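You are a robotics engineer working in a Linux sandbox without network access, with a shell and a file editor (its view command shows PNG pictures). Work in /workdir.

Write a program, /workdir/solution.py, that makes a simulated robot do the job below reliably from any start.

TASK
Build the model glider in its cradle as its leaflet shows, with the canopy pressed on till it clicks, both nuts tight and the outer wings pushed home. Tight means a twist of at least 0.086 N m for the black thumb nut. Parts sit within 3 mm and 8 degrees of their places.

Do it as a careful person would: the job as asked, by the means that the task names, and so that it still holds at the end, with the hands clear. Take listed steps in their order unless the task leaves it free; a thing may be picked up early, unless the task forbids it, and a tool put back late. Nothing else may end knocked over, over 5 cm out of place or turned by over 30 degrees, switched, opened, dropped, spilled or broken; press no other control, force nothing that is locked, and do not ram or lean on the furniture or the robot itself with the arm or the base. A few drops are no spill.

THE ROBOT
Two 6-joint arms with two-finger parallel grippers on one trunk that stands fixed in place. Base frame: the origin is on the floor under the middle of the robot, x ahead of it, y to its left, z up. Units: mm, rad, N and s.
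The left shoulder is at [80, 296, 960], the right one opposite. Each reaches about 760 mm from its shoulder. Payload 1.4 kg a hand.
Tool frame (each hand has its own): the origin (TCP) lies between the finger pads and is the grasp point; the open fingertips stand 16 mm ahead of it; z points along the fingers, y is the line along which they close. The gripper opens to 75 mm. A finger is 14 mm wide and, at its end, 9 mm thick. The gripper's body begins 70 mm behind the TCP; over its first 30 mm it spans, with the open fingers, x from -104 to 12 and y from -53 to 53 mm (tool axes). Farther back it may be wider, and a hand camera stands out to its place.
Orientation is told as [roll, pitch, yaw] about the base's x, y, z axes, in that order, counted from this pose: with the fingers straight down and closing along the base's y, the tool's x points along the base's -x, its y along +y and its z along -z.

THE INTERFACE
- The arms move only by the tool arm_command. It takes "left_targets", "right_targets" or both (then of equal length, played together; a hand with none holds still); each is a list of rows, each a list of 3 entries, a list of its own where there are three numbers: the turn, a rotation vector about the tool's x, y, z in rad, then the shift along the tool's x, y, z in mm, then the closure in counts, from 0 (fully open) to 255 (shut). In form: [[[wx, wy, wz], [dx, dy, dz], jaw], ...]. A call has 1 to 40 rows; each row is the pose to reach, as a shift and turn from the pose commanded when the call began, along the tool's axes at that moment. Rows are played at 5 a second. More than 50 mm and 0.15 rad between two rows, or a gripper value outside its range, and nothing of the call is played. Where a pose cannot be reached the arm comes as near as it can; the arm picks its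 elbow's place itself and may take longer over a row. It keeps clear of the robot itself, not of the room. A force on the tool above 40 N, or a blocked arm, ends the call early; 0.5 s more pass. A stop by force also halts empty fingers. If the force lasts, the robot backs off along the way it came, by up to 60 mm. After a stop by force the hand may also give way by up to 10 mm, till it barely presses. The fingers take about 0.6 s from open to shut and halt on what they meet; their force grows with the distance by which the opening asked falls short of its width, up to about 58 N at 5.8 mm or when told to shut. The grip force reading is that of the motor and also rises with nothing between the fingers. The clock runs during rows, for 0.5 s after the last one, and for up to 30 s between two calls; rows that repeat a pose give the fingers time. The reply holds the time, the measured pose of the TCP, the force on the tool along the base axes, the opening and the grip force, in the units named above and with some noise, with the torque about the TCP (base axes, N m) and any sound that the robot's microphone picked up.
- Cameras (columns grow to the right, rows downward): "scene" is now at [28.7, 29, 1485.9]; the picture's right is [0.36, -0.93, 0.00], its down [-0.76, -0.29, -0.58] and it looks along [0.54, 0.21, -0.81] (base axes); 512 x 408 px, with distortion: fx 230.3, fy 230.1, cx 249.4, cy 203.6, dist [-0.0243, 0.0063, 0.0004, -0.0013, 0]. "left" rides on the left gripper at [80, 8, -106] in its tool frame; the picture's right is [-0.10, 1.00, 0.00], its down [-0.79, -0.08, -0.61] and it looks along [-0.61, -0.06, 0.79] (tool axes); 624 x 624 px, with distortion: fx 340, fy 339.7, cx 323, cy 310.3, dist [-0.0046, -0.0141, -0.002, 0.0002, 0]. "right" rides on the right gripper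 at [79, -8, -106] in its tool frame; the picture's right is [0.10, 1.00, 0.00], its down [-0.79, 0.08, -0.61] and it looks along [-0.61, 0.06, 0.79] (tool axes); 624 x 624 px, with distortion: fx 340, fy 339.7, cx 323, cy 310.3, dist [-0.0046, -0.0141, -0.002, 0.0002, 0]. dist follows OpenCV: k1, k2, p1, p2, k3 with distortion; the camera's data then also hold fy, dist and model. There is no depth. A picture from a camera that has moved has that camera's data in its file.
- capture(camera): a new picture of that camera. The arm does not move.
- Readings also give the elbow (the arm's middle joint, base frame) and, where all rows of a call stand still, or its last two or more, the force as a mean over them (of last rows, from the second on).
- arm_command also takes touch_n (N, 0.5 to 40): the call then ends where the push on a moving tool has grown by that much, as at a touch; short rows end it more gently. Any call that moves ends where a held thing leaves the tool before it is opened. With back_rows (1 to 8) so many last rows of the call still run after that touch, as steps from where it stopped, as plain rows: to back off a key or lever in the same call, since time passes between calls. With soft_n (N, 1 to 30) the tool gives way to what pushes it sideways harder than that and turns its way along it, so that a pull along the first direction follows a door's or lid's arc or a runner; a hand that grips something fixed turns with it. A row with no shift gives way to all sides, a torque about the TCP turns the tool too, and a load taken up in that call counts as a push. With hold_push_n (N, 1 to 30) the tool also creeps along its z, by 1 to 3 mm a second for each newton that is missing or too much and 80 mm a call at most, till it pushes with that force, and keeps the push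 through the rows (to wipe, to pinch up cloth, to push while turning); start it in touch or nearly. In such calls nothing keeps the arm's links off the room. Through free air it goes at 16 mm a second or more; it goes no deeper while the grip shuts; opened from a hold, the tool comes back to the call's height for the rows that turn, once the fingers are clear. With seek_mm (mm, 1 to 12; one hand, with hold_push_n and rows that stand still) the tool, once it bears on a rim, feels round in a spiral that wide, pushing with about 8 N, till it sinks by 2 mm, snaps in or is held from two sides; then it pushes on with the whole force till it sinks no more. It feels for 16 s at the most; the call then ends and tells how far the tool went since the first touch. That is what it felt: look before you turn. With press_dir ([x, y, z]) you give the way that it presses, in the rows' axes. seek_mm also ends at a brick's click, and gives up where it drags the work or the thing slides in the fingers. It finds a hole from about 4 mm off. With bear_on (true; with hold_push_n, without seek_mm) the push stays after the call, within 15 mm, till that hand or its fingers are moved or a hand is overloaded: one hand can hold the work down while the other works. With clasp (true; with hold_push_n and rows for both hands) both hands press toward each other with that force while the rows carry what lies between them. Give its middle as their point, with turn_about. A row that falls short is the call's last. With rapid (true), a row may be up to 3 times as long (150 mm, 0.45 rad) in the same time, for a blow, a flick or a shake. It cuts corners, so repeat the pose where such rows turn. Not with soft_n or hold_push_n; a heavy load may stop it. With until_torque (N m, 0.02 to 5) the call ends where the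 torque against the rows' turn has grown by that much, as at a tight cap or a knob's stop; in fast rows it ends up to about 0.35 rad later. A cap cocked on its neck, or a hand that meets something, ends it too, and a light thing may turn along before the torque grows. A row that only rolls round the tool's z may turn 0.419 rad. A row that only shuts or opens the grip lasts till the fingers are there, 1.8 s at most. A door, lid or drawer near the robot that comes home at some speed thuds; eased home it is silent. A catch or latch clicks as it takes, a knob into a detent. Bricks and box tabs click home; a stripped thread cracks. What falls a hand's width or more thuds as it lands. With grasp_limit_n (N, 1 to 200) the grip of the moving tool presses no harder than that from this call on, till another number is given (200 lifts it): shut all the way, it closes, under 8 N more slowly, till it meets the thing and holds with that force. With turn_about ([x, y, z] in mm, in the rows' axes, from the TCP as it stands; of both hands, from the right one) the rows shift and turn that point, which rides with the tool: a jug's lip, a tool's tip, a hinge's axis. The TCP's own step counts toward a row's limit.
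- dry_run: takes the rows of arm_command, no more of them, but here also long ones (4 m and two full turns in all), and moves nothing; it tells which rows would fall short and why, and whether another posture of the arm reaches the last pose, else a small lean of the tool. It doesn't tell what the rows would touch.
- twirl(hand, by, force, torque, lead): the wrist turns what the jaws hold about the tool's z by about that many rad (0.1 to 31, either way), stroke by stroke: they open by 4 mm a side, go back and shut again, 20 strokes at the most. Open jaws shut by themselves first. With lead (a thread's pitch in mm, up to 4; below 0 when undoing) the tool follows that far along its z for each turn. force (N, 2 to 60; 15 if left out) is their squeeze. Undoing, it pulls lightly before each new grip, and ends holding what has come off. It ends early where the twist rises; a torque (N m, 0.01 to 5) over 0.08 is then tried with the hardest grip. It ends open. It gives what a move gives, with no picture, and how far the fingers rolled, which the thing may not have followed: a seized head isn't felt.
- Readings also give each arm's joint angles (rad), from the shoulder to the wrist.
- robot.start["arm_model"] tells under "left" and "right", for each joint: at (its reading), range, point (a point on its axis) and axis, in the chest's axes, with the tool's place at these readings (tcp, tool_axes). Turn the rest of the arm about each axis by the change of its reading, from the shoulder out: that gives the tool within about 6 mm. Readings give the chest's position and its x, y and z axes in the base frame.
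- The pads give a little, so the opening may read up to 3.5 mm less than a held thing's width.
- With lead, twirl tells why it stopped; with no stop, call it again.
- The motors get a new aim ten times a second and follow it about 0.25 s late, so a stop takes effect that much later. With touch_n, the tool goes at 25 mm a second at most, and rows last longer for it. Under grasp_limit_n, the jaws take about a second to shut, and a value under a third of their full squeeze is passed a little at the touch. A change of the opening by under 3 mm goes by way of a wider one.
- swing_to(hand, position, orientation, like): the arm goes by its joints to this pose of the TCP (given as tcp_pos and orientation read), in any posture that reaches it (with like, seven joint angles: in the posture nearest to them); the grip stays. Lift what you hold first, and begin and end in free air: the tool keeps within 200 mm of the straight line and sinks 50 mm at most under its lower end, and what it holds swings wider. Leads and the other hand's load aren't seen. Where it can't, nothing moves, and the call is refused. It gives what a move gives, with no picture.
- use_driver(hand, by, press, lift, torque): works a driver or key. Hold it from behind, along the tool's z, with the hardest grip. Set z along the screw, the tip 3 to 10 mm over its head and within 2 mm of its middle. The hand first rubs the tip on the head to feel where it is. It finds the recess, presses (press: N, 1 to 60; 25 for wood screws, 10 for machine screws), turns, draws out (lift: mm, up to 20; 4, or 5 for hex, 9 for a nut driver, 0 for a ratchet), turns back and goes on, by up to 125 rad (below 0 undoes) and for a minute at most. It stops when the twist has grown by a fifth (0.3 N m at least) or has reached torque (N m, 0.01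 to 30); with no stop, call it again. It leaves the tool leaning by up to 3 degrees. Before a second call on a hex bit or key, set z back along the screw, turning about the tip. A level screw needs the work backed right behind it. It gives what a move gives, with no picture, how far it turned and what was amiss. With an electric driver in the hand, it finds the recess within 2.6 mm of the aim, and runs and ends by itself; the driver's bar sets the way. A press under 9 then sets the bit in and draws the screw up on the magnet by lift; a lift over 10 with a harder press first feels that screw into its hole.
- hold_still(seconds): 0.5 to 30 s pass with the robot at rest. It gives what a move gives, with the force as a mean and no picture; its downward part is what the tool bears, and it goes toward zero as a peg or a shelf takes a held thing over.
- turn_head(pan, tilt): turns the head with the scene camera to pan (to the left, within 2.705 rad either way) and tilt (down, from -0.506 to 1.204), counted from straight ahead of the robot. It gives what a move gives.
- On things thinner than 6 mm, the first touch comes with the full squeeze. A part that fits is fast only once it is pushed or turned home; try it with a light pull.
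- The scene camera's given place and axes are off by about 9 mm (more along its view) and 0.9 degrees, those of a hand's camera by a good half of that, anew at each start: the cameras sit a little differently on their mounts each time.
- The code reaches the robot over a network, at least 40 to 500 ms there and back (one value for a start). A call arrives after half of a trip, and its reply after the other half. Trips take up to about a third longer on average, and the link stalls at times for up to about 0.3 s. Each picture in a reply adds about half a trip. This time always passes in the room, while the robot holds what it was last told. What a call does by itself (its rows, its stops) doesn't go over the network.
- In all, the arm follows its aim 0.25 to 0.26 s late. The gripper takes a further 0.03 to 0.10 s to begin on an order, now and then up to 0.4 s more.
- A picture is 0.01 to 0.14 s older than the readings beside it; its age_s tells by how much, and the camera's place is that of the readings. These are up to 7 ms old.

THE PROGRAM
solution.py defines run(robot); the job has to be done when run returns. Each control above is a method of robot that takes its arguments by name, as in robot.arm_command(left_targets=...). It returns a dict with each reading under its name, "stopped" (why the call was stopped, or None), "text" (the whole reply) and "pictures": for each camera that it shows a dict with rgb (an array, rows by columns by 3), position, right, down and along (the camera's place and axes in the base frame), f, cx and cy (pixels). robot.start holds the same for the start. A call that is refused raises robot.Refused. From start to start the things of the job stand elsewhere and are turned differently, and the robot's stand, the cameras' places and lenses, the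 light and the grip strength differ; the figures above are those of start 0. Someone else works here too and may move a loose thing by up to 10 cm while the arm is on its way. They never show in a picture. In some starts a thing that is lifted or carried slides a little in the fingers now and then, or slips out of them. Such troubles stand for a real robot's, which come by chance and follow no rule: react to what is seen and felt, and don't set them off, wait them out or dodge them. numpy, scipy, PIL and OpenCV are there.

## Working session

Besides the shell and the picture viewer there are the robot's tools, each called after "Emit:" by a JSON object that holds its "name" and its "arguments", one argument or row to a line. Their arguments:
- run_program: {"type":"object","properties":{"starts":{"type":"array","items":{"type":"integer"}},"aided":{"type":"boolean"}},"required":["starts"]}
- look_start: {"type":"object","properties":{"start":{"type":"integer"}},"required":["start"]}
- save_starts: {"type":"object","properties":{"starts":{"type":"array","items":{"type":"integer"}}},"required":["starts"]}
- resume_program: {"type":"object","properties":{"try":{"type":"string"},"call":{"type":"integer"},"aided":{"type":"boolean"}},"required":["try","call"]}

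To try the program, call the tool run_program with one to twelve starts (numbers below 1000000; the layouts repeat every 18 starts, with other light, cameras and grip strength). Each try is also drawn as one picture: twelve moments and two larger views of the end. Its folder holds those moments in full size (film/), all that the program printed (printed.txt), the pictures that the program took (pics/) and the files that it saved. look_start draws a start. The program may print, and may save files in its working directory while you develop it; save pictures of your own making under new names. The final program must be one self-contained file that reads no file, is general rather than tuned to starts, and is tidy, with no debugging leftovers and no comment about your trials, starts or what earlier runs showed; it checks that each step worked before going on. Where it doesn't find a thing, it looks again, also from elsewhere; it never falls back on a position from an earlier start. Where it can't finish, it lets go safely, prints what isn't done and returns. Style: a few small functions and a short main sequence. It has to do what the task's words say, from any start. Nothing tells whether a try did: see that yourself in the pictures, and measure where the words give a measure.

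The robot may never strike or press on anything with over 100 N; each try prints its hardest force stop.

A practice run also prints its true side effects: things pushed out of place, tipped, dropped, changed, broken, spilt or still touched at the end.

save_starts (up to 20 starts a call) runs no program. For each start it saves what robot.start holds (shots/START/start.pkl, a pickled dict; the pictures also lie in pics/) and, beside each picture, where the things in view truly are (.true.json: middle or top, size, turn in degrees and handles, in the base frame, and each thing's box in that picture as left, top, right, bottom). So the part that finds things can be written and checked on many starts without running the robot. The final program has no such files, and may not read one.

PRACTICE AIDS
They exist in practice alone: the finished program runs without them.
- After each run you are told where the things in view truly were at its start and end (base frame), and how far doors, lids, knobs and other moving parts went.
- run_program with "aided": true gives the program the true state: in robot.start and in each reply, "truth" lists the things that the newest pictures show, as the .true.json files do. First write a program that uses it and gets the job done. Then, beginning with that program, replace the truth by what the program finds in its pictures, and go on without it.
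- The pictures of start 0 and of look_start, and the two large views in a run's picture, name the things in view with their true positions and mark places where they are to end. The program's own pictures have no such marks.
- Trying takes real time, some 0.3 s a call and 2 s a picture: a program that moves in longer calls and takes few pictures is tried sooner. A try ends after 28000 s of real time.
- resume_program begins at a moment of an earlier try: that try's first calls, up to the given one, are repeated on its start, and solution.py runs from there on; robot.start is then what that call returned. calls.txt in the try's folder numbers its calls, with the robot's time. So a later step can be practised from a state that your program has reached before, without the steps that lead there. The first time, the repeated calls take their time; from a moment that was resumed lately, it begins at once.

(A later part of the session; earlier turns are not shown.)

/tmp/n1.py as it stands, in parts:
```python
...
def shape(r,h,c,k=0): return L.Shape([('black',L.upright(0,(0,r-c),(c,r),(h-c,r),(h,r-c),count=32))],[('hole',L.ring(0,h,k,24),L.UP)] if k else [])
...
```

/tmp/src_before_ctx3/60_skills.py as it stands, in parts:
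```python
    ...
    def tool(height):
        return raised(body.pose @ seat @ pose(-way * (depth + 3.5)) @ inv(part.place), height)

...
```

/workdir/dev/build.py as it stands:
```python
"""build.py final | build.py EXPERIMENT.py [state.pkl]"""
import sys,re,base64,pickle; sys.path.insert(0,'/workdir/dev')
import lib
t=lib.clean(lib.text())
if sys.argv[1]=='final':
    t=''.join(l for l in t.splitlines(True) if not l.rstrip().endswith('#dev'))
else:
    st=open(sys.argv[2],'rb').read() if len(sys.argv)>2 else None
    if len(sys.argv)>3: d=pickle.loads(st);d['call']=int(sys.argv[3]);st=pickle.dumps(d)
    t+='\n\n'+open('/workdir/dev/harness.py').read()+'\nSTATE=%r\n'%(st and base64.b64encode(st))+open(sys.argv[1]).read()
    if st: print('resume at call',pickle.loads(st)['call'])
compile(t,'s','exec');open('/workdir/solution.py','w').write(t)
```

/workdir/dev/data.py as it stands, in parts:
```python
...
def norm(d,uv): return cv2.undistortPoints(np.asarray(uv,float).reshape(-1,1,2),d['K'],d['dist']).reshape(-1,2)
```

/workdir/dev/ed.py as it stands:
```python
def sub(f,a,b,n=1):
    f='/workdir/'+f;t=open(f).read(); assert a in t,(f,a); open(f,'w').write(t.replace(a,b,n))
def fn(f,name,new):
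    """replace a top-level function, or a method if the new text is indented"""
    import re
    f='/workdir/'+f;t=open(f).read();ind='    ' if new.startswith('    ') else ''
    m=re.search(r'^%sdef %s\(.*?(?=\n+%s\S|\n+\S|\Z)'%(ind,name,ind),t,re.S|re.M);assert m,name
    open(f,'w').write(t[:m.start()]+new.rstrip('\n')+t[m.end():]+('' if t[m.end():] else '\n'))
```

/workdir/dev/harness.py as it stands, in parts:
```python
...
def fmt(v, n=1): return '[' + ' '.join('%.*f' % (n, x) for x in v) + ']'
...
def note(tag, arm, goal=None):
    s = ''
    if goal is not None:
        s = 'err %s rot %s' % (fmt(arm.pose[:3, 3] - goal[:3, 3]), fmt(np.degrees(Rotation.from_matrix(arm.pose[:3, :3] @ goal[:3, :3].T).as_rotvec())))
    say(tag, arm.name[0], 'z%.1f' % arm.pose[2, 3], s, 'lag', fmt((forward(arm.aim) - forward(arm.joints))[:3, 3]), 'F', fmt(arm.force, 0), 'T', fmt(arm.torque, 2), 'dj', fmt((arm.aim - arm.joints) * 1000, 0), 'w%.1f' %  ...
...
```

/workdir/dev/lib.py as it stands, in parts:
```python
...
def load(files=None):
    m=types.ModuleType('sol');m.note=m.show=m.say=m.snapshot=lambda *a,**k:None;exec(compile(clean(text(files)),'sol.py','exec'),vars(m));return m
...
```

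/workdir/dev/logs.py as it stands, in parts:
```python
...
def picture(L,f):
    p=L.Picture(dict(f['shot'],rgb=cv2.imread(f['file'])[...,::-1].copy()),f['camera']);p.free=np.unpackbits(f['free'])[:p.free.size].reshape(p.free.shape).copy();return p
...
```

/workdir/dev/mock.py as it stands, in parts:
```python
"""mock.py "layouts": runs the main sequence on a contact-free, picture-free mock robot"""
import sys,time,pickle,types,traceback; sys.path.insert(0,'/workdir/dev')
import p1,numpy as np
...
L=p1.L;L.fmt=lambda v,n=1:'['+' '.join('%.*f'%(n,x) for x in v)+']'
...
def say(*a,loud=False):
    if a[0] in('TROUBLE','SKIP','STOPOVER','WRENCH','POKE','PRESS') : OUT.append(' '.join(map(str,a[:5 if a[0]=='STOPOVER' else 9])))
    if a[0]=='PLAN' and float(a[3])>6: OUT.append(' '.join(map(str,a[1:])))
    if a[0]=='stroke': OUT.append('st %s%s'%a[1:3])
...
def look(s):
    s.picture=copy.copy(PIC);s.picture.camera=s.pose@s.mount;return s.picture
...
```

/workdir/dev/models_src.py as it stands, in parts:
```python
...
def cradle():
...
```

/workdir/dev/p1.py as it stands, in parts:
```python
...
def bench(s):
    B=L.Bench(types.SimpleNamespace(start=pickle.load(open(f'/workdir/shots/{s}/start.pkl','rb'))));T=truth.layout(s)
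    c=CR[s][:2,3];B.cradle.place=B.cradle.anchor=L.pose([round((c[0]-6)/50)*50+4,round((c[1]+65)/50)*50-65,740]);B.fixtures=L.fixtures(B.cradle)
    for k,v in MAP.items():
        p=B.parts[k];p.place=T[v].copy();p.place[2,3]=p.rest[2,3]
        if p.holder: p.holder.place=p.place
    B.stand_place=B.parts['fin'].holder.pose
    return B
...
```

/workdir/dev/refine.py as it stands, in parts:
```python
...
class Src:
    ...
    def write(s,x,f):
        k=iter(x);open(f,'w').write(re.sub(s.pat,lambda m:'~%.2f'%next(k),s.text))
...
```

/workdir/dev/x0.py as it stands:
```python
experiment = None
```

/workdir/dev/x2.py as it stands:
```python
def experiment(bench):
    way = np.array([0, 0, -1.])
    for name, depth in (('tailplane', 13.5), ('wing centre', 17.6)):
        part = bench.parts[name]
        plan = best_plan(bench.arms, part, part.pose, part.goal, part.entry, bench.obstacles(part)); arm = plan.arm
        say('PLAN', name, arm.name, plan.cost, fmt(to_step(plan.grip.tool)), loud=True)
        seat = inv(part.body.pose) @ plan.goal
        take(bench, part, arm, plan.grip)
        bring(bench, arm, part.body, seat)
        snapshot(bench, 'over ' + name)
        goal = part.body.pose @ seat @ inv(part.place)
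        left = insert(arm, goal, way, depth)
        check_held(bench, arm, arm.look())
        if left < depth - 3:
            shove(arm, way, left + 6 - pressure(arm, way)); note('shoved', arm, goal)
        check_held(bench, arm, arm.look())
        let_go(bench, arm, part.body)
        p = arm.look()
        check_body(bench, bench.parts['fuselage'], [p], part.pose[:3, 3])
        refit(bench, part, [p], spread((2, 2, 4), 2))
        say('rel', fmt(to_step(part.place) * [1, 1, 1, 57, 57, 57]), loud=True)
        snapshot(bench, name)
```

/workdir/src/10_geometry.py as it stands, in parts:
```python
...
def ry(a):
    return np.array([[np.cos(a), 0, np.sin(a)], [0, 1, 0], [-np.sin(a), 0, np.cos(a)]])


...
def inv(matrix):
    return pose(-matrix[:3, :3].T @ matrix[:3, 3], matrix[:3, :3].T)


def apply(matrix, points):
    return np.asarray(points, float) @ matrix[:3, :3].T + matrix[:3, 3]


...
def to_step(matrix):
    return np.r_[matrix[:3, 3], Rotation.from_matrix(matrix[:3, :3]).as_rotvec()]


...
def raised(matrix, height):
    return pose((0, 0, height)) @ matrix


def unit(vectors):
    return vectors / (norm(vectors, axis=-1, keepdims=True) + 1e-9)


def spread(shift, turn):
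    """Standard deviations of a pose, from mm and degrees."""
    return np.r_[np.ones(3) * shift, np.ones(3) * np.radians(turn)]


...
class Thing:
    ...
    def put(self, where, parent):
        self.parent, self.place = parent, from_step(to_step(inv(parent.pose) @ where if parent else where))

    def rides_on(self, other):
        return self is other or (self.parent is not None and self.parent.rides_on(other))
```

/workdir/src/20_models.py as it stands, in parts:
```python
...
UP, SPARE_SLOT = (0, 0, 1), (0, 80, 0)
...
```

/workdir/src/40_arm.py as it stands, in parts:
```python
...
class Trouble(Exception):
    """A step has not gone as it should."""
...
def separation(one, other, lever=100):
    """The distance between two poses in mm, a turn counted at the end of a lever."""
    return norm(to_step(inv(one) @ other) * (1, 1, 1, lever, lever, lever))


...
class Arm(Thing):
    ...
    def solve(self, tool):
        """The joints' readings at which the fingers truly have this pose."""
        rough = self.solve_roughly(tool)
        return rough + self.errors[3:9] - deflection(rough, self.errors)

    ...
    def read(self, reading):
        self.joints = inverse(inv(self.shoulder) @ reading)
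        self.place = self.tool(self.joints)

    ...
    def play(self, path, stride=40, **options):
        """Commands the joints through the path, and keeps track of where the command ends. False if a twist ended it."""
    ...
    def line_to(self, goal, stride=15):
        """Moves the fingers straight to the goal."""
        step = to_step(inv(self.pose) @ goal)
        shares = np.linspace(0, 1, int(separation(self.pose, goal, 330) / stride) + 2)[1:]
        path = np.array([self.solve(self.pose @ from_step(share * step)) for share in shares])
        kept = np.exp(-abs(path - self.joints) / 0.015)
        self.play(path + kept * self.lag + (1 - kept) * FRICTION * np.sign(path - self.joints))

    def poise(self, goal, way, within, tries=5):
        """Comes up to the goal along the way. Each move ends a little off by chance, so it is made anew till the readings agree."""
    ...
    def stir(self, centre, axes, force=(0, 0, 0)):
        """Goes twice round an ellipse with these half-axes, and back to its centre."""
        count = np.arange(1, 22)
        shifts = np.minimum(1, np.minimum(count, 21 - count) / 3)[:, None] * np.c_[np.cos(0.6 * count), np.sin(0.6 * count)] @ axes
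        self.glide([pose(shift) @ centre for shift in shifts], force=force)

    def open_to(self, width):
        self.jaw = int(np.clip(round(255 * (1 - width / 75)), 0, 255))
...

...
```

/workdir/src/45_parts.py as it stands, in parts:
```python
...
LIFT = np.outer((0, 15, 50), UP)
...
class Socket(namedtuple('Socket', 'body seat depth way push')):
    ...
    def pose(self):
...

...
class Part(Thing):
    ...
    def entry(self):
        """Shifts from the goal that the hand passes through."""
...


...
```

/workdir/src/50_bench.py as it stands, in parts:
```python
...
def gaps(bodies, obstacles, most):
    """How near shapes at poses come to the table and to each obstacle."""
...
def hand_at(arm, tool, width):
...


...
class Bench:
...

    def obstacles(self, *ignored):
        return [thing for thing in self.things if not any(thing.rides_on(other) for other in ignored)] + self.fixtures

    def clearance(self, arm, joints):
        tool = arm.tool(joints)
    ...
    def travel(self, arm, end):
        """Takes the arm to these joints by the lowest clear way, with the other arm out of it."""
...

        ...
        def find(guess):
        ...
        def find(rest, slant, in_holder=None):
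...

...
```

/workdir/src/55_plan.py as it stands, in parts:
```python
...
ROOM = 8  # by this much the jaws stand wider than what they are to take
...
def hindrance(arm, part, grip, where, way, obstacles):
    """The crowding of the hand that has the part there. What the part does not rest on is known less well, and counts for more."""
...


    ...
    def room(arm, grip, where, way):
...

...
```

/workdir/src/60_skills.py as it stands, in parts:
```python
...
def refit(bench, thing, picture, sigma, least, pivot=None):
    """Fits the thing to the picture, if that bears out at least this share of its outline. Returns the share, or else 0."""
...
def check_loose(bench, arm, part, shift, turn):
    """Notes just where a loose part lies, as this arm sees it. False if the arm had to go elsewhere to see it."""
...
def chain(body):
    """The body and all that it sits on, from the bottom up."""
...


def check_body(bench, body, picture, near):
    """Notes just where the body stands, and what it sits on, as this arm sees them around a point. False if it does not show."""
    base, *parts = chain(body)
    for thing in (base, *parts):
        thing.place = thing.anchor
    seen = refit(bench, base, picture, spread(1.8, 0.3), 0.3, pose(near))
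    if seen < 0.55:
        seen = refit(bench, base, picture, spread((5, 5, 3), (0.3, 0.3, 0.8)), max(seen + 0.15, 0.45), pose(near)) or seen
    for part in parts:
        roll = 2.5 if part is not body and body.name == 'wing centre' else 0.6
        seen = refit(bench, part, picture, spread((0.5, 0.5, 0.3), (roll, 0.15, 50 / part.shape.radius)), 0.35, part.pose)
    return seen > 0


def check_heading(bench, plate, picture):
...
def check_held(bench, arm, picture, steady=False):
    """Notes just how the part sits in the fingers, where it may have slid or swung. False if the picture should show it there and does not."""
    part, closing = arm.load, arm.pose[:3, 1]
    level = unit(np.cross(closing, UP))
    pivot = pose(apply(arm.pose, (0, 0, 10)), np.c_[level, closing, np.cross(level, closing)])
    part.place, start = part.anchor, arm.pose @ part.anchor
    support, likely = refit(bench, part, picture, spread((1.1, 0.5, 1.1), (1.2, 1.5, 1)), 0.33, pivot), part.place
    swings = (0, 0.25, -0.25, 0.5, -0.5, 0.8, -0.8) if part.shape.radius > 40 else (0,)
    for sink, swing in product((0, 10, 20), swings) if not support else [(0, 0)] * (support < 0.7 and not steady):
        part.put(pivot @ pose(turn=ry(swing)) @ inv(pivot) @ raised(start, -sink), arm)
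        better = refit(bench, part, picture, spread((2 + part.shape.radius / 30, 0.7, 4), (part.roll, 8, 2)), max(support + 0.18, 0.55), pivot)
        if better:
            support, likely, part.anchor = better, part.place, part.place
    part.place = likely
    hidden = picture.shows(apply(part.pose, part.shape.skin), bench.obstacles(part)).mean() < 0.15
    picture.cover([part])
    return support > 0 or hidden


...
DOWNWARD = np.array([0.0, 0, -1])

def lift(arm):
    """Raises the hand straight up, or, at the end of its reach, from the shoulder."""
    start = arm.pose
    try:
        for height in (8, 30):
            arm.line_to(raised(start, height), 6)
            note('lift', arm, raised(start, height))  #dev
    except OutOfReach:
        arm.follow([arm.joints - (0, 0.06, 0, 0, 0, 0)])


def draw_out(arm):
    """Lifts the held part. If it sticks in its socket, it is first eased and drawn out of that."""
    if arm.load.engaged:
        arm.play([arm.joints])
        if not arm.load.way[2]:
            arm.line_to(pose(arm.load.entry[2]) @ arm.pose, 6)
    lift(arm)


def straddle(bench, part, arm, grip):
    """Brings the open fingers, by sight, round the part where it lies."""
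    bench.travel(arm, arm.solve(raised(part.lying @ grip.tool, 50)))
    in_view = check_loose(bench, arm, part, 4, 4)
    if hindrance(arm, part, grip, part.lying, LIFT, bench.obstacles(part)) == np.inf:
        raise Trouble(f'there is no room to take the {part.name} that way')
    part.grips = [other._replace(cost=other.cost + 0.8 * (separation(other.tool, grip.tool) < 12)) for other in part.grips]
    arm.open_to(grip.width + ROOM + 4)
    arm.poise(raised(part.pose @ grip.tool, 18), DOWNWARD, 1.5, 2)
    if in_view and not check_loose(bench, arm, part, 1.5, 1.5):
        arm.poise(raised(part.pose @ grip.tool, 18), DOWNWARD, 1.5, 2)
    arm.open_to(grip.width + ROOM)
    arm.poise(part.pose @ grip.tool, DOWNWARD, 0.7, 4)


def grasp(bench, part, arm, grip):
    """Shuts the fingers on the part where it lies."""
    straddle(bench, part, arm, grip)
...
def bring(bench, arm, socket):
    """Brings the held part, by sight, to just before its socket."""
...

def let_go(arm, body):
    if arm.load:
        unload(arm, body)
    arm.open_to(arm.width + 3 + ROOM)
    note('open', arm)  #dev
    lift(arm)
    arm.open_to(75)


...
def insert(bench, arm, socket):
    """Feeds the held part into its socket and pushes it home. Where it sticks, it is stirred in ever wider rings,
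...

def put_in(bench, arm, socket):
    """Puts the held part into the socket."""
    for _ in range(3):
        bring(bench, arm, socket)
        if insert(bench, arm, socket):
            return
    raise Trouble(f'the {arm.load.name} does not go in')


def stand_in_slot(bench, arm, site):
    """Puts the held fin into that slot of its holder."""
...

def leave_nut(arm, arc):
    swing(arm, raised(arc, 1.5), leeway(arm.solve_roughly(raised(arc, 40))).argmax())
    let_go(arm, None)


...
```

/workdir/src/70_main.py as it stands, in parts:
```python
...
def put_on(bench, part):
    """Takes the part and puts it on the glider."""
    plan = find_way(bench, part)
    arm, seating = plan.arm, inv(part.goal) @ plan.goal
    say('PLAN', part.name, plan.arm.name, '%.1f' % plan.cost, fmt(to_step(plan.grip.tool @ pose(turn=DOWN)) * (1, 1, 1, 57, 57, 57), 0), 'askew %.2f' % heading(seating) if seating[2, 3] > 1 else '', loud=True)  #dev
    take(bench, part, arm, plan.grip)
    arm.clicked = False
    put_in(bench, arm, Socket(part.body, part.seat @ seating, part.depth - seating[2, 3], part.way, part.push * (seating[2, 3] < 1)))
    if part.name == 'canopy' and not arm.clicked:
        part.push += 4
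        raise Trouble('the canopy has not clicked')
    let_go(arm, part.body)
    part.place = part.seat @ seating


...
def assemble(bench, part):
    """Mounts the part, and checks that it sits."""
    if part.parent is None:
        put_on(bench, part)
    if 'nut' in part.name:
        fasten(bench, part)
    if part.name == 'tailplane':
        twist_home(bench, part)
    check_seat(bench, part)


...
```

```bash
cd /workdir; cat > /tmp/e1.py <<'EOF'
import sys; sys.path.insert(0,'/workdir/dev')
from ed import *
S='src/60_skills.py'
sub(S,"""    swings = (0, 0.25, -0.25, 0.5, -0.5, 0.8, -0.8) if part.shape.radius > 40 else (0,)
""","""    swings = (0, 0.25, -0.25, 0.5, -0.5, 0.8, -0.8) if part.shape.radius > 40 else (0,)
    wide = spread((2 + part.shape.radius / 30, 0.7, 4), (part.roll, 8 if part.shape.radius > 30 else 1.5, 2))
""")
sub(S,"spread((2 + part.shape.radius / 30, 0.7, 4), (part.roll, 8, 2)), max(support","wide, max(support")
fn(S,'watch','''def is_off_tongue(bench, arm, socket):
    """Whether the held wing runs over or under its tongue. That rolls the fuselage a little."""
    fuselage = socket.body.body
    before = fuselage.place
    refit(bench, fuselage, arm.picture, spread(0.4, (2.5, 0.15, 0.5)), 0.2, fuselage.pose)
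    height = (inv(socket.pose) @ arm.load.pose)[2, 3]
    fuselage.place = before
    return abs(height) > 2.8


def watch(bench, arm, socket, footing, steady):
    """Looks at the held part and at its socket, whose base stands about at this footing.
    Returns how far the part has yet to go in, how it is off to the side, and whether it is as good as in line."""
    base = chain(socket.body)[0]
    base.place = footing
    seen = check_held(bench, arm, arm.look(), steady)
    refit(bench, base, arm.picture, spread(0.9, 0.05), 0.5, socket.pose)
    offset = (arm.load.pose - socket.pose)[:3, 3]
    left, aside = -offset @ socket.inward, offset - socket.inward * (offset @ socket.inward)
    turned = norm(to_step(inv(socket.pose) @ arm.load.pose)[3:])
    astray = not socket.way[2] and 1 < left < socket.depth - 4 and is_off_tongue(bench, arm, socket)
    return left, aside, seen and left > -7 and turned < 0.3 and norm(aside) < 8 and not astray
''')
fn(S,'insert','''def insert(bench, arm, socket, farther):
    """Feeds the held part into its socket, at first so much farther from the camera than that seems to be, and pushes it home.
    Where it sticks, it is stirred in ever wider rings about the place where it last sank. False if it does not go in."""
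    sideways = unit(np.cross(socket.inward, socket.pose[:3, 3] - arm.picture.eye))
    axes, footing = np.array([0.85 * sideways, 1.2 * np.cross(sideways, socket.inward)]), chain(socket.body)[0].place
    target, centre = farther * unit(axes[1]), socket.tool(arm, socket.depth + 7)
    arm.stir(centre, axes)
    trim, least, stalls, drift, home = pose((centre - arm.pose)[:3, 3] * (0.85, 0.85, 0.55)), np.inf, 0, 0, False
    note('trim', arm, centre)  #dev
    while stalls < 8:
        left, aside, in_line = watch(bench, arm, socket, footing, least < socket.depth - 1.5)
        if left < min(least - 2, socket.depth + (1.5 if stalls else -1.5)):
            target = aside
        least, stalls = (left, 0) if left < least - 1.2 else (least, stalls + 1)
        say('PECK', arm.load.name, fmt(aside), 'st', stalls, 'left %.1f' % left, '' if in_line else 'ASTRAY', loud=True)  #dev
        if arm.clicked or not in_line:
            break
        home = left < (min(2.5 + 0.5 * stalls, 4.5, socket.depth / 2) if socket.push else 0.4 * socket.depth)
        inside, short = home or left < socket.depth - 4, left > socket.depth + 2
        if home and (stalls > 1 or not socket.push):
            break
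        drift = np.clip(drift * (stalls > 0) + 0.7 * (target - aside) * (left < socket.depth + 1.5), -5, 5)
        push = np.interp(stalls, (0, 1), (4.5, socket.push)) if home else 4.5 if inside else 3.5 + (0.7 if short else 0.2) * stalls
        centre = socket.tool(arm, left - push, aside if inside else target + drift)
        arm.stir(trim @ centre, axes * (1.2 + 0.55 * stalls * (not home)))
        note('stir', arm, centre)  #dev
    return home or arm.clicked
''')
fn(S,'put_in','''def put_in(bench, arm, socket):
    """Puts the held part into the socket."""
    arm.clicked = False
    for farther in (0, 3, -3):
        bring(bench, arm, socket)
        if insert(bench, arm, socket, farther):
            return
        draw_out(bench, arm)
    raise Trouble(f'the {arm.load.name} does not go in')
''')
sub('src/70_main.py',"    arm.clicked = False\n","")
fn(S,'draw_out','''def draw_out(bench, arm):
    """Lifts the held part. If it sticks in its socket, or lies under the glider, it is first drawn out from there."""
    part, glider = arm.load, [other for other in bench.parts.values() if other.rides_on(bench.cradle)]
    if part.engaged:
        arm.play([arm.joints])
        if not part.way[2]:
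            arm.line_to(pose(part.entry[2]) @ arm.pose, 6)
    else:
        outward = bench.cradle.pose[:3, 1] * np.sign(apply(inv(bench.cradle.pose), part.middle)[1])
        for _ in range(5):
            if gaps([(part.shape, raised(part.pose, height)) for height in range(10, 80, 10)], glider, 3)[1:].min(initial=3) > 1:
                break
            arm.line_to(pose(15 * outward + 1.5 * UP) @ arm.pose, 6)
    lift(arm)


def take_off(bench, arm):
    """Raises the empty hand until the fingers have room to open, and opens them."""
    for _ in range(3):
        lift(arm)
        if min(gaps(hand_at(arm, arm.pose, width), bench.obstacles(), 4).min() for width in (35, 55, 75)) > 3:
            break
    arm.open_to(75)
''')
t=open('/workdir/'+S).read()
t=t.replace("    lift(arm)\n    arm.open_to(75)","    take_off(bench, arm)").replace("let_go(arm, ","let_go(bench, arm, ").replace("    draw_out(arm)","    draw_out(bench, arm)").replace("leave_nut(arm, arc)","leave_nut(bench, arm, arc)")
open('/workdir/'+S,'w').write(t)
t=open('/workdir/src/70_main.py').read()
t=t.replace("let_go(arm, ","let_go(bench, arm, ").replace("draw_out(arm)","draw_out(bench, arm)")
open('/workdir/src/70_main.py','w').write(t)
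fn(S,'straddle','''def straddle(bench, part, arm, grip):
    """Brings the open fingers, by sight, round the part where it lies. They open as wide as there is room."""
    bench.travel(arm, arm.solve(raised(part.lying @ grip.tool, 50)))
    in_view = check_loose(bench, arm, part, 4, 4)
    widths = np.minimum(grip.width + np.array([0, 8, 18]), 75 - ROOM)
    costs = np.array([hindrance(arm, part, grip._replace(width=width), part.lying, LIFT, bench.obstacles(part)) for width in widths])
    if costs[0] == np.inf:
        raise Trouble(f'there is no room to take the {part.name} that way')
    part.grips = [other._replace(cost=other.cost + 0.8 * (separation(other.tool, grip.tool) < 12)) for other in part.grips]
    width = widths[costs < costs[0] + 0.4].max() + ROOM
    arm.open_to(width + 4)
    arm.poise(raised(part.pose @ grip.tool, 18), DOWNWARD, 1.5, 2)
    if in_view and not check_loose(bench, arm, part, 1.5, 1.5):
        arm.poise(raised(part.pose @ grip.tool, 18), DOWNWARD, 1.5, 2)
    arm.open_to(width)
    arm.poise(part.pose @ grip.tool, DOWNWARD, 0.7, 4)
''')
# levered fuselage
sub(S,'''def check_body(bench, body, picture, near):''','''def check_bedded(bench, fuselage, picture, support):
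    """Makes sure that the fuselage, which the picture bears out just so far, has not been levered up out of the cradle."""
    nose, finds = pose((-75, 0, 0)), [(support + 0.15, fuselage.place)]
    for pitch in (0, -0.05, -0.1, -0.16):
        fuselage.place = fuselage.anchor @ nose @ pose(turn=ry(pitch)) @ inv(nose)
        finds.append((refit(bench, fuselage, picture, spread((3, 1.5, 2), (4, 3.5, 0.7)), 0.6, fuselage.pose @ pose((-30, 0, 0))), fuselage.place))
    fuselage.place = max(finds, key=lambda find: find[0])[1]
    offset = to_step(inv(fuselage.anchor) @ fuselage.place)
    if offset[2] > 2.5 or abs(offset[4]) > 0.035:
        fuselage.put(fuselage.pose, None)
        fuselage.rest = fuselage.anchor = fuselage.place
        raise Trouble('the fuselage has risen from the cradle')
    fuselage.place = finds[0][1]


def check_body(bench, body, picture, near):''')
sub(S,"""0.35, part.pose)
    return seen > 0""","""0.35, part.pose)
        if part.name == 'fuselage' and seen < 0.7:
            check_bedded(bench, part, picture, seen)
    return seen > 0""")
sub('src/50_bench.py',"if not any(thing.rides_on(other) for other in ignored)]","if thing not in ignored and thing.parent not in set(ignored) & set(self.arms)]")
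EOF
python3 /tmp/e1.py; grep -n "obstacles(" src/*.py | grep -o "obstacles([^)]*)" | sort | uniq -c; grep -n "insert\|let_go\|draw_out" dev/mock.py dev/harness.py
```

```text
      1 obstacles()
      2 obstacles(arm)
      1 obstacles(nut)
      7 obstacles(part)
      1 obstacles(part, *earlier)
      1 obstacles(part, other)
      1 obstacles(part, part.holder)
      1 obstacles(part, part.holder, bench.parts['wing centre'].holder)
      3 obstacles(plate)
      1 obstacles(self, *ignored)
dev/mock.py:2:import sys,time,pickle,types,traceback; sys.path.insert(0,'/workdir/dev')
dev/mock.py:16:L.insert=lambda b,arm,s:(arm.stir(s.tool(arm,s.depth),np.eye(3)[:2]*5),arm.line_to(s.tool(arm,0)),True)[2];L.FRICTION*=0
```

```bash
cd /workdir; cat > /tmp/e2.py <<'EOF'
import sys; sys.path.insert(0,'/workdir/dev')
from ed import *
S='src/60_skills.py'
fn('src/50_bench.py','obstacles','''    def obstacles(self, *ignored):
        arms = [arm for arm in self.arms if arm in ignored]
        return [thing for thing in self.things if thing not in ignored and not any(map(thing.rides_on, arms))] + self.fixtures
''')
sub(S,"if part.name == 'fuselage' and seen < 0.7:","if part.name == 'fuselage' and seen < 0.7 and bench.parts['wing centre'].parent is None:")
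sub('src/70_main.py','''    """Mounts the part, and checks that it sits."""
''','''    """Mounts the part, and checks that it sits."""
    if isinstance(part.body, Part) and part.body.parent is None:
        assemble(bench, part.body)
''')
sub('dev/mock.py',"lambda b,arm,s:(arm.stir","lambda b,arm,s,f:(setattr(arm,'clicked',True),arm.stir")
sub('dev/mock.py',",True)[2];L.FRICTION",",True)[3];L.FRICTION")
EOF
python3 /tmp/e2.py; cat dev/mock.py; export OMP_NUM_THREADS=1; (python3 dev/mock.py "range(0,18,6)" > /tmp/mo0.txt 2>&1 &  python3 dev/mock.py "range(1,18,6)" > /tmp/mo1.txt 2>&1; wait); cut -c1-200 /tmp/mo0.txt /tmp/mo1.txt | tail -20
```

```text
"""mock.py "layouts": runs the main sequence on a contact-free, picture-free mock robot"""
import sys,time,pickle,types,traceback; sys.path.insert(0,'/workdir/dev')
import p1,numpy as np
from scipy.spatial.transform import Rotation as R
L=p1.L;L.fmt=lambda v,n=1:'['+' '.join('%.*f'%(n,x) for x in v)+']'
OUT=[]
def say(*a,loud=False):
    if a[0] in('TROUBLE','SKIP','STOPOVER','WRENCH','POKE','PRESS') : OUT.append(' '.join(map(str,a[:5 if a[0]=='STOPOVER' else 9])))
    if a[0]=='PLAN' and float(a[3])>6: OUT.append(' '.join(map(str,a[1:])))
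    if a[0]=='stroke': OUT.append('st %s%s'%a[1:3])
L.say=say;L.fit=lambda *a,**k:1.0;L.STATE=1
def look(s):
    s.picture=copy.copy(PIC);s.picture.camera=s.pose@s.mount;return s.picture
import copy;PIC=L.Picture(pickle.load(open("/workdir/shots/0/start.pkl","rb"))["pictures"]["left"],np.eye(4));PIC.cover=lambda t:None;PIC.free[400:]=0;L.Arm.look=look

L.insert=lambda b,arm,s,f:(setattr(arm,'clicked',True),arm.stir(s.tool(arm,s.depth),np.eye(3)[:2]*5),arm.line_to(s.tool(arm,0)),True)[3];L.FRICTION*=0
_take=L.grasp
def take(b,p,a,g): b.robot.w=g.width-1;_take(b,p,a,g);b.robot.w=16.5
L.grasp=take
class Fake:
    def __init__(s,B): s.B=B;s.cmd={a.name:a.shoulder@L.forward(a.joints) for a in B.arms};s.w=16.5;s.rows=s.calls=s.turn=0
    def arm_command(s,rapid=False,until_torque=None,**k):
        (key,rows),=k.items();h=key.split('_')[0];arm=s.B.arms[h=='right'];T0=prev=s.cmd[h];s.calls+=1;s.rows+=len(rows);stop=None
        for w,d,j in rows:
            T=T0@L.from_step(np.r_[d,w]);st=L.to_step(L.inv(prev)@T);f=3 if rapid else 1
            assert np.linalg.norm(st[:3])<50*f and np.linalg.norm(st[3:])<.15*f,'row too long'
            if L.leeway(L.inverse(L.inv(arm.shoulder)@T))<0: OUT.append('LIMIT')
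            prev=T
            if until_torque:
                s.turn+=1
                if s.turn%60>56: stop='torque grew';break
        s.cmd[h]=T
        return {'text':'','stopped':stop,h+'_tcp_pos':T[:3,3],h+'_orientation':R.from_matrix(T[:3,:3]@L.DOWN).as_euler('xyz'),h+'_width':s.w if 75*(1-j/255)<s.w-1.5 else 75*(1-j/255),h+'_wrist_force':[0]*3,h+'_ft_torque':[0]*3}
L.Arm.clicked=property(lambda s:True,lambda s,v:None);L.Arm.renew_aim=lambda s:None;Fake.Refused=KeyError;L.print=lambda *a:OUT.append(' '.join(a))
def ck(b,p):
    p.n=getattr(p,'n',0)+1
    if p.n==2: p.place=p.seat@L.raised(L.swivel(0.1),5)
    if p.n==3: p.place=p.seat
L.check_askew=ck
_B=L.Bench
for s in eval(sys.argv[1]):
    L.Bench=_B;B=p1.bench(s);B.robot=F=Fake(B);OUT.clear();t0=time.time();L.Bench=lambda r:B
    for a in B.arms: a.robot=F
    B.find_cradle=lambda:0;B.calibrate=lambda a:0;B.survey=lambda w:len(w)>1 or (_ for _ in ()).throw(L.Trouble('survey'))
    try: L.run(F)
    except Exception: OUT.append(traceback.format_exc()[-600:])
    print(s,'%.0fs %d calls'%(time.time()-t0,F.calls),' | '.join(OUT),flush=True)
0 38s 355 calls STOPOVER pod left 1.1 [474.0 351.3 740.0 0.0 0.0 1.6] | STOPOVER fin left 1.4 [610.8 271.0 760.0 0.0 0.0 0.3] | STOPOVER tailplane None 0.0 [0.0 0.0 0.0 0.0 0.0 1.0] | WRENCH left -2.0
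6 38s 343 calls STOPOVER pod left 2.8 [401.4 252.4 740.0 0.0 0.0 0.8] | STOPOVER tailplane None 0.0 [-8.2 -5.7 0.0 0.0 0.0 0.6] | WRENCH left -2.9 [-3 5 18 -17 -32 -55] [-8.19 -5.74 0.00 0.00 0.00 0.6
12 22s 364 calls STOPOVER canopy left 2.6 [454.0 275.0 740.0 0.0 0.0 0.0] | STOPOVER pod left 1.3 [434.0 191.3 740.0 0.0 0.0 1.6] | STOPOVER fin left 1.7 [623.2 49.7 760.0 0.0 0.0 0.0] | POKE right 2.
1 34s 339 calls STOPOVER battery left 0.9 [434.0 285.0 740.0 0.0 0.0 3.1] | STOPOVER canopy left 2.2 [414.0 365.0 740.0 0.0 0.0 1.6] | STOPOVER pod left 1.1 [474.0 201.3 740.0 0.0 0.0 1.6] | STOPOVER 
  File "/workdir/dev/mock.py", line 45, in <module>
    try: L.run(F)
         ~~~~~^^^
  File "sol.py", line 2089, in run
  File "sol.py", line 2046, in persist
  File "sol.py", line 2009, in assemble
  File "sol.py", line 1983, in put_on
  File "sol.py", line 1579, in take
  File "sol.py", line 1531, in draw_out
TypeError: can't multiply sequence by non-int of type 'float'

7 22s 353 calls STOPOVER pod left 1.6 [391.4 397.6 740.0 0.0 0.0 -0.8] | STOPOVER fin left 1.2 [526.0 191.0 760.0 0.0 0.0 0.5] | POKE right 1.7 [-14 -44 3 21 -45 46] | PRESS left [-13 5 23 -16 -43 -38
13 26s 352 calls STOPOVER pod left 1.7 [420.3 305.0 740.0 0.0 0.0 0.0] | STOPOVER fin left 1.4 [586.6 131.2 760.0 0.0 0.0 0.1] | STOPOVER tailplane None 0.0 [0.0 0.0 0.0 0.0 0.0 -0.4] | WRENCH right -
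```

```bash
cd /workdir; python3 - <<'EOF'
import sys; sys.path.insert(0,'/workdir/dev')
from ed import *
S='src/60_skills.py'
sub(S,"""            arm.line_to(pose(15 * outward + 1.5 * UP) @ arm.pose, 6)""","""            say('SKIP', 'OUTWARD', part.name, loud=True)  #dev
            arm.line_to(pose(15 * outward + (0, 0, 1.5)) @ arm.pose, 6)""")
sub(S,"""    else:
        outward""","""    elif not part.on_holder:
        outward""")
EOF
export OMP_NUM_THREADS=1; (python3 dev/mock.py "range(0,18,2)" > /tmp/mo0.txt 2>&1 &  python3 dev/mock.py "range(1,18,2)" > /tmp/mo1.txt 2>&1; wait); cat /tmp/mo0.txt /tmp/mo1.txt | grep -o "^[0-9]* [0-9]*s\|TROUBLE[^|]*\|SKIP[^|]*\|.*Error.*\|Stopped.*\|LIMIT" | tr '\n' ' '
```

```text
0 33s 2 17s 4 24s 6 31s 8 18s 10 19s 12 20s 14 23s 16 24s 1 28s 3 16s 5 24s 7 21s 9 21s 11 19s 13 19s 15 30s 17 19s 
```

```bash
cd /workdir; python3 dev/build.py dev/x0.py; cp -r src old/src_030
```

```text
(no output)
```

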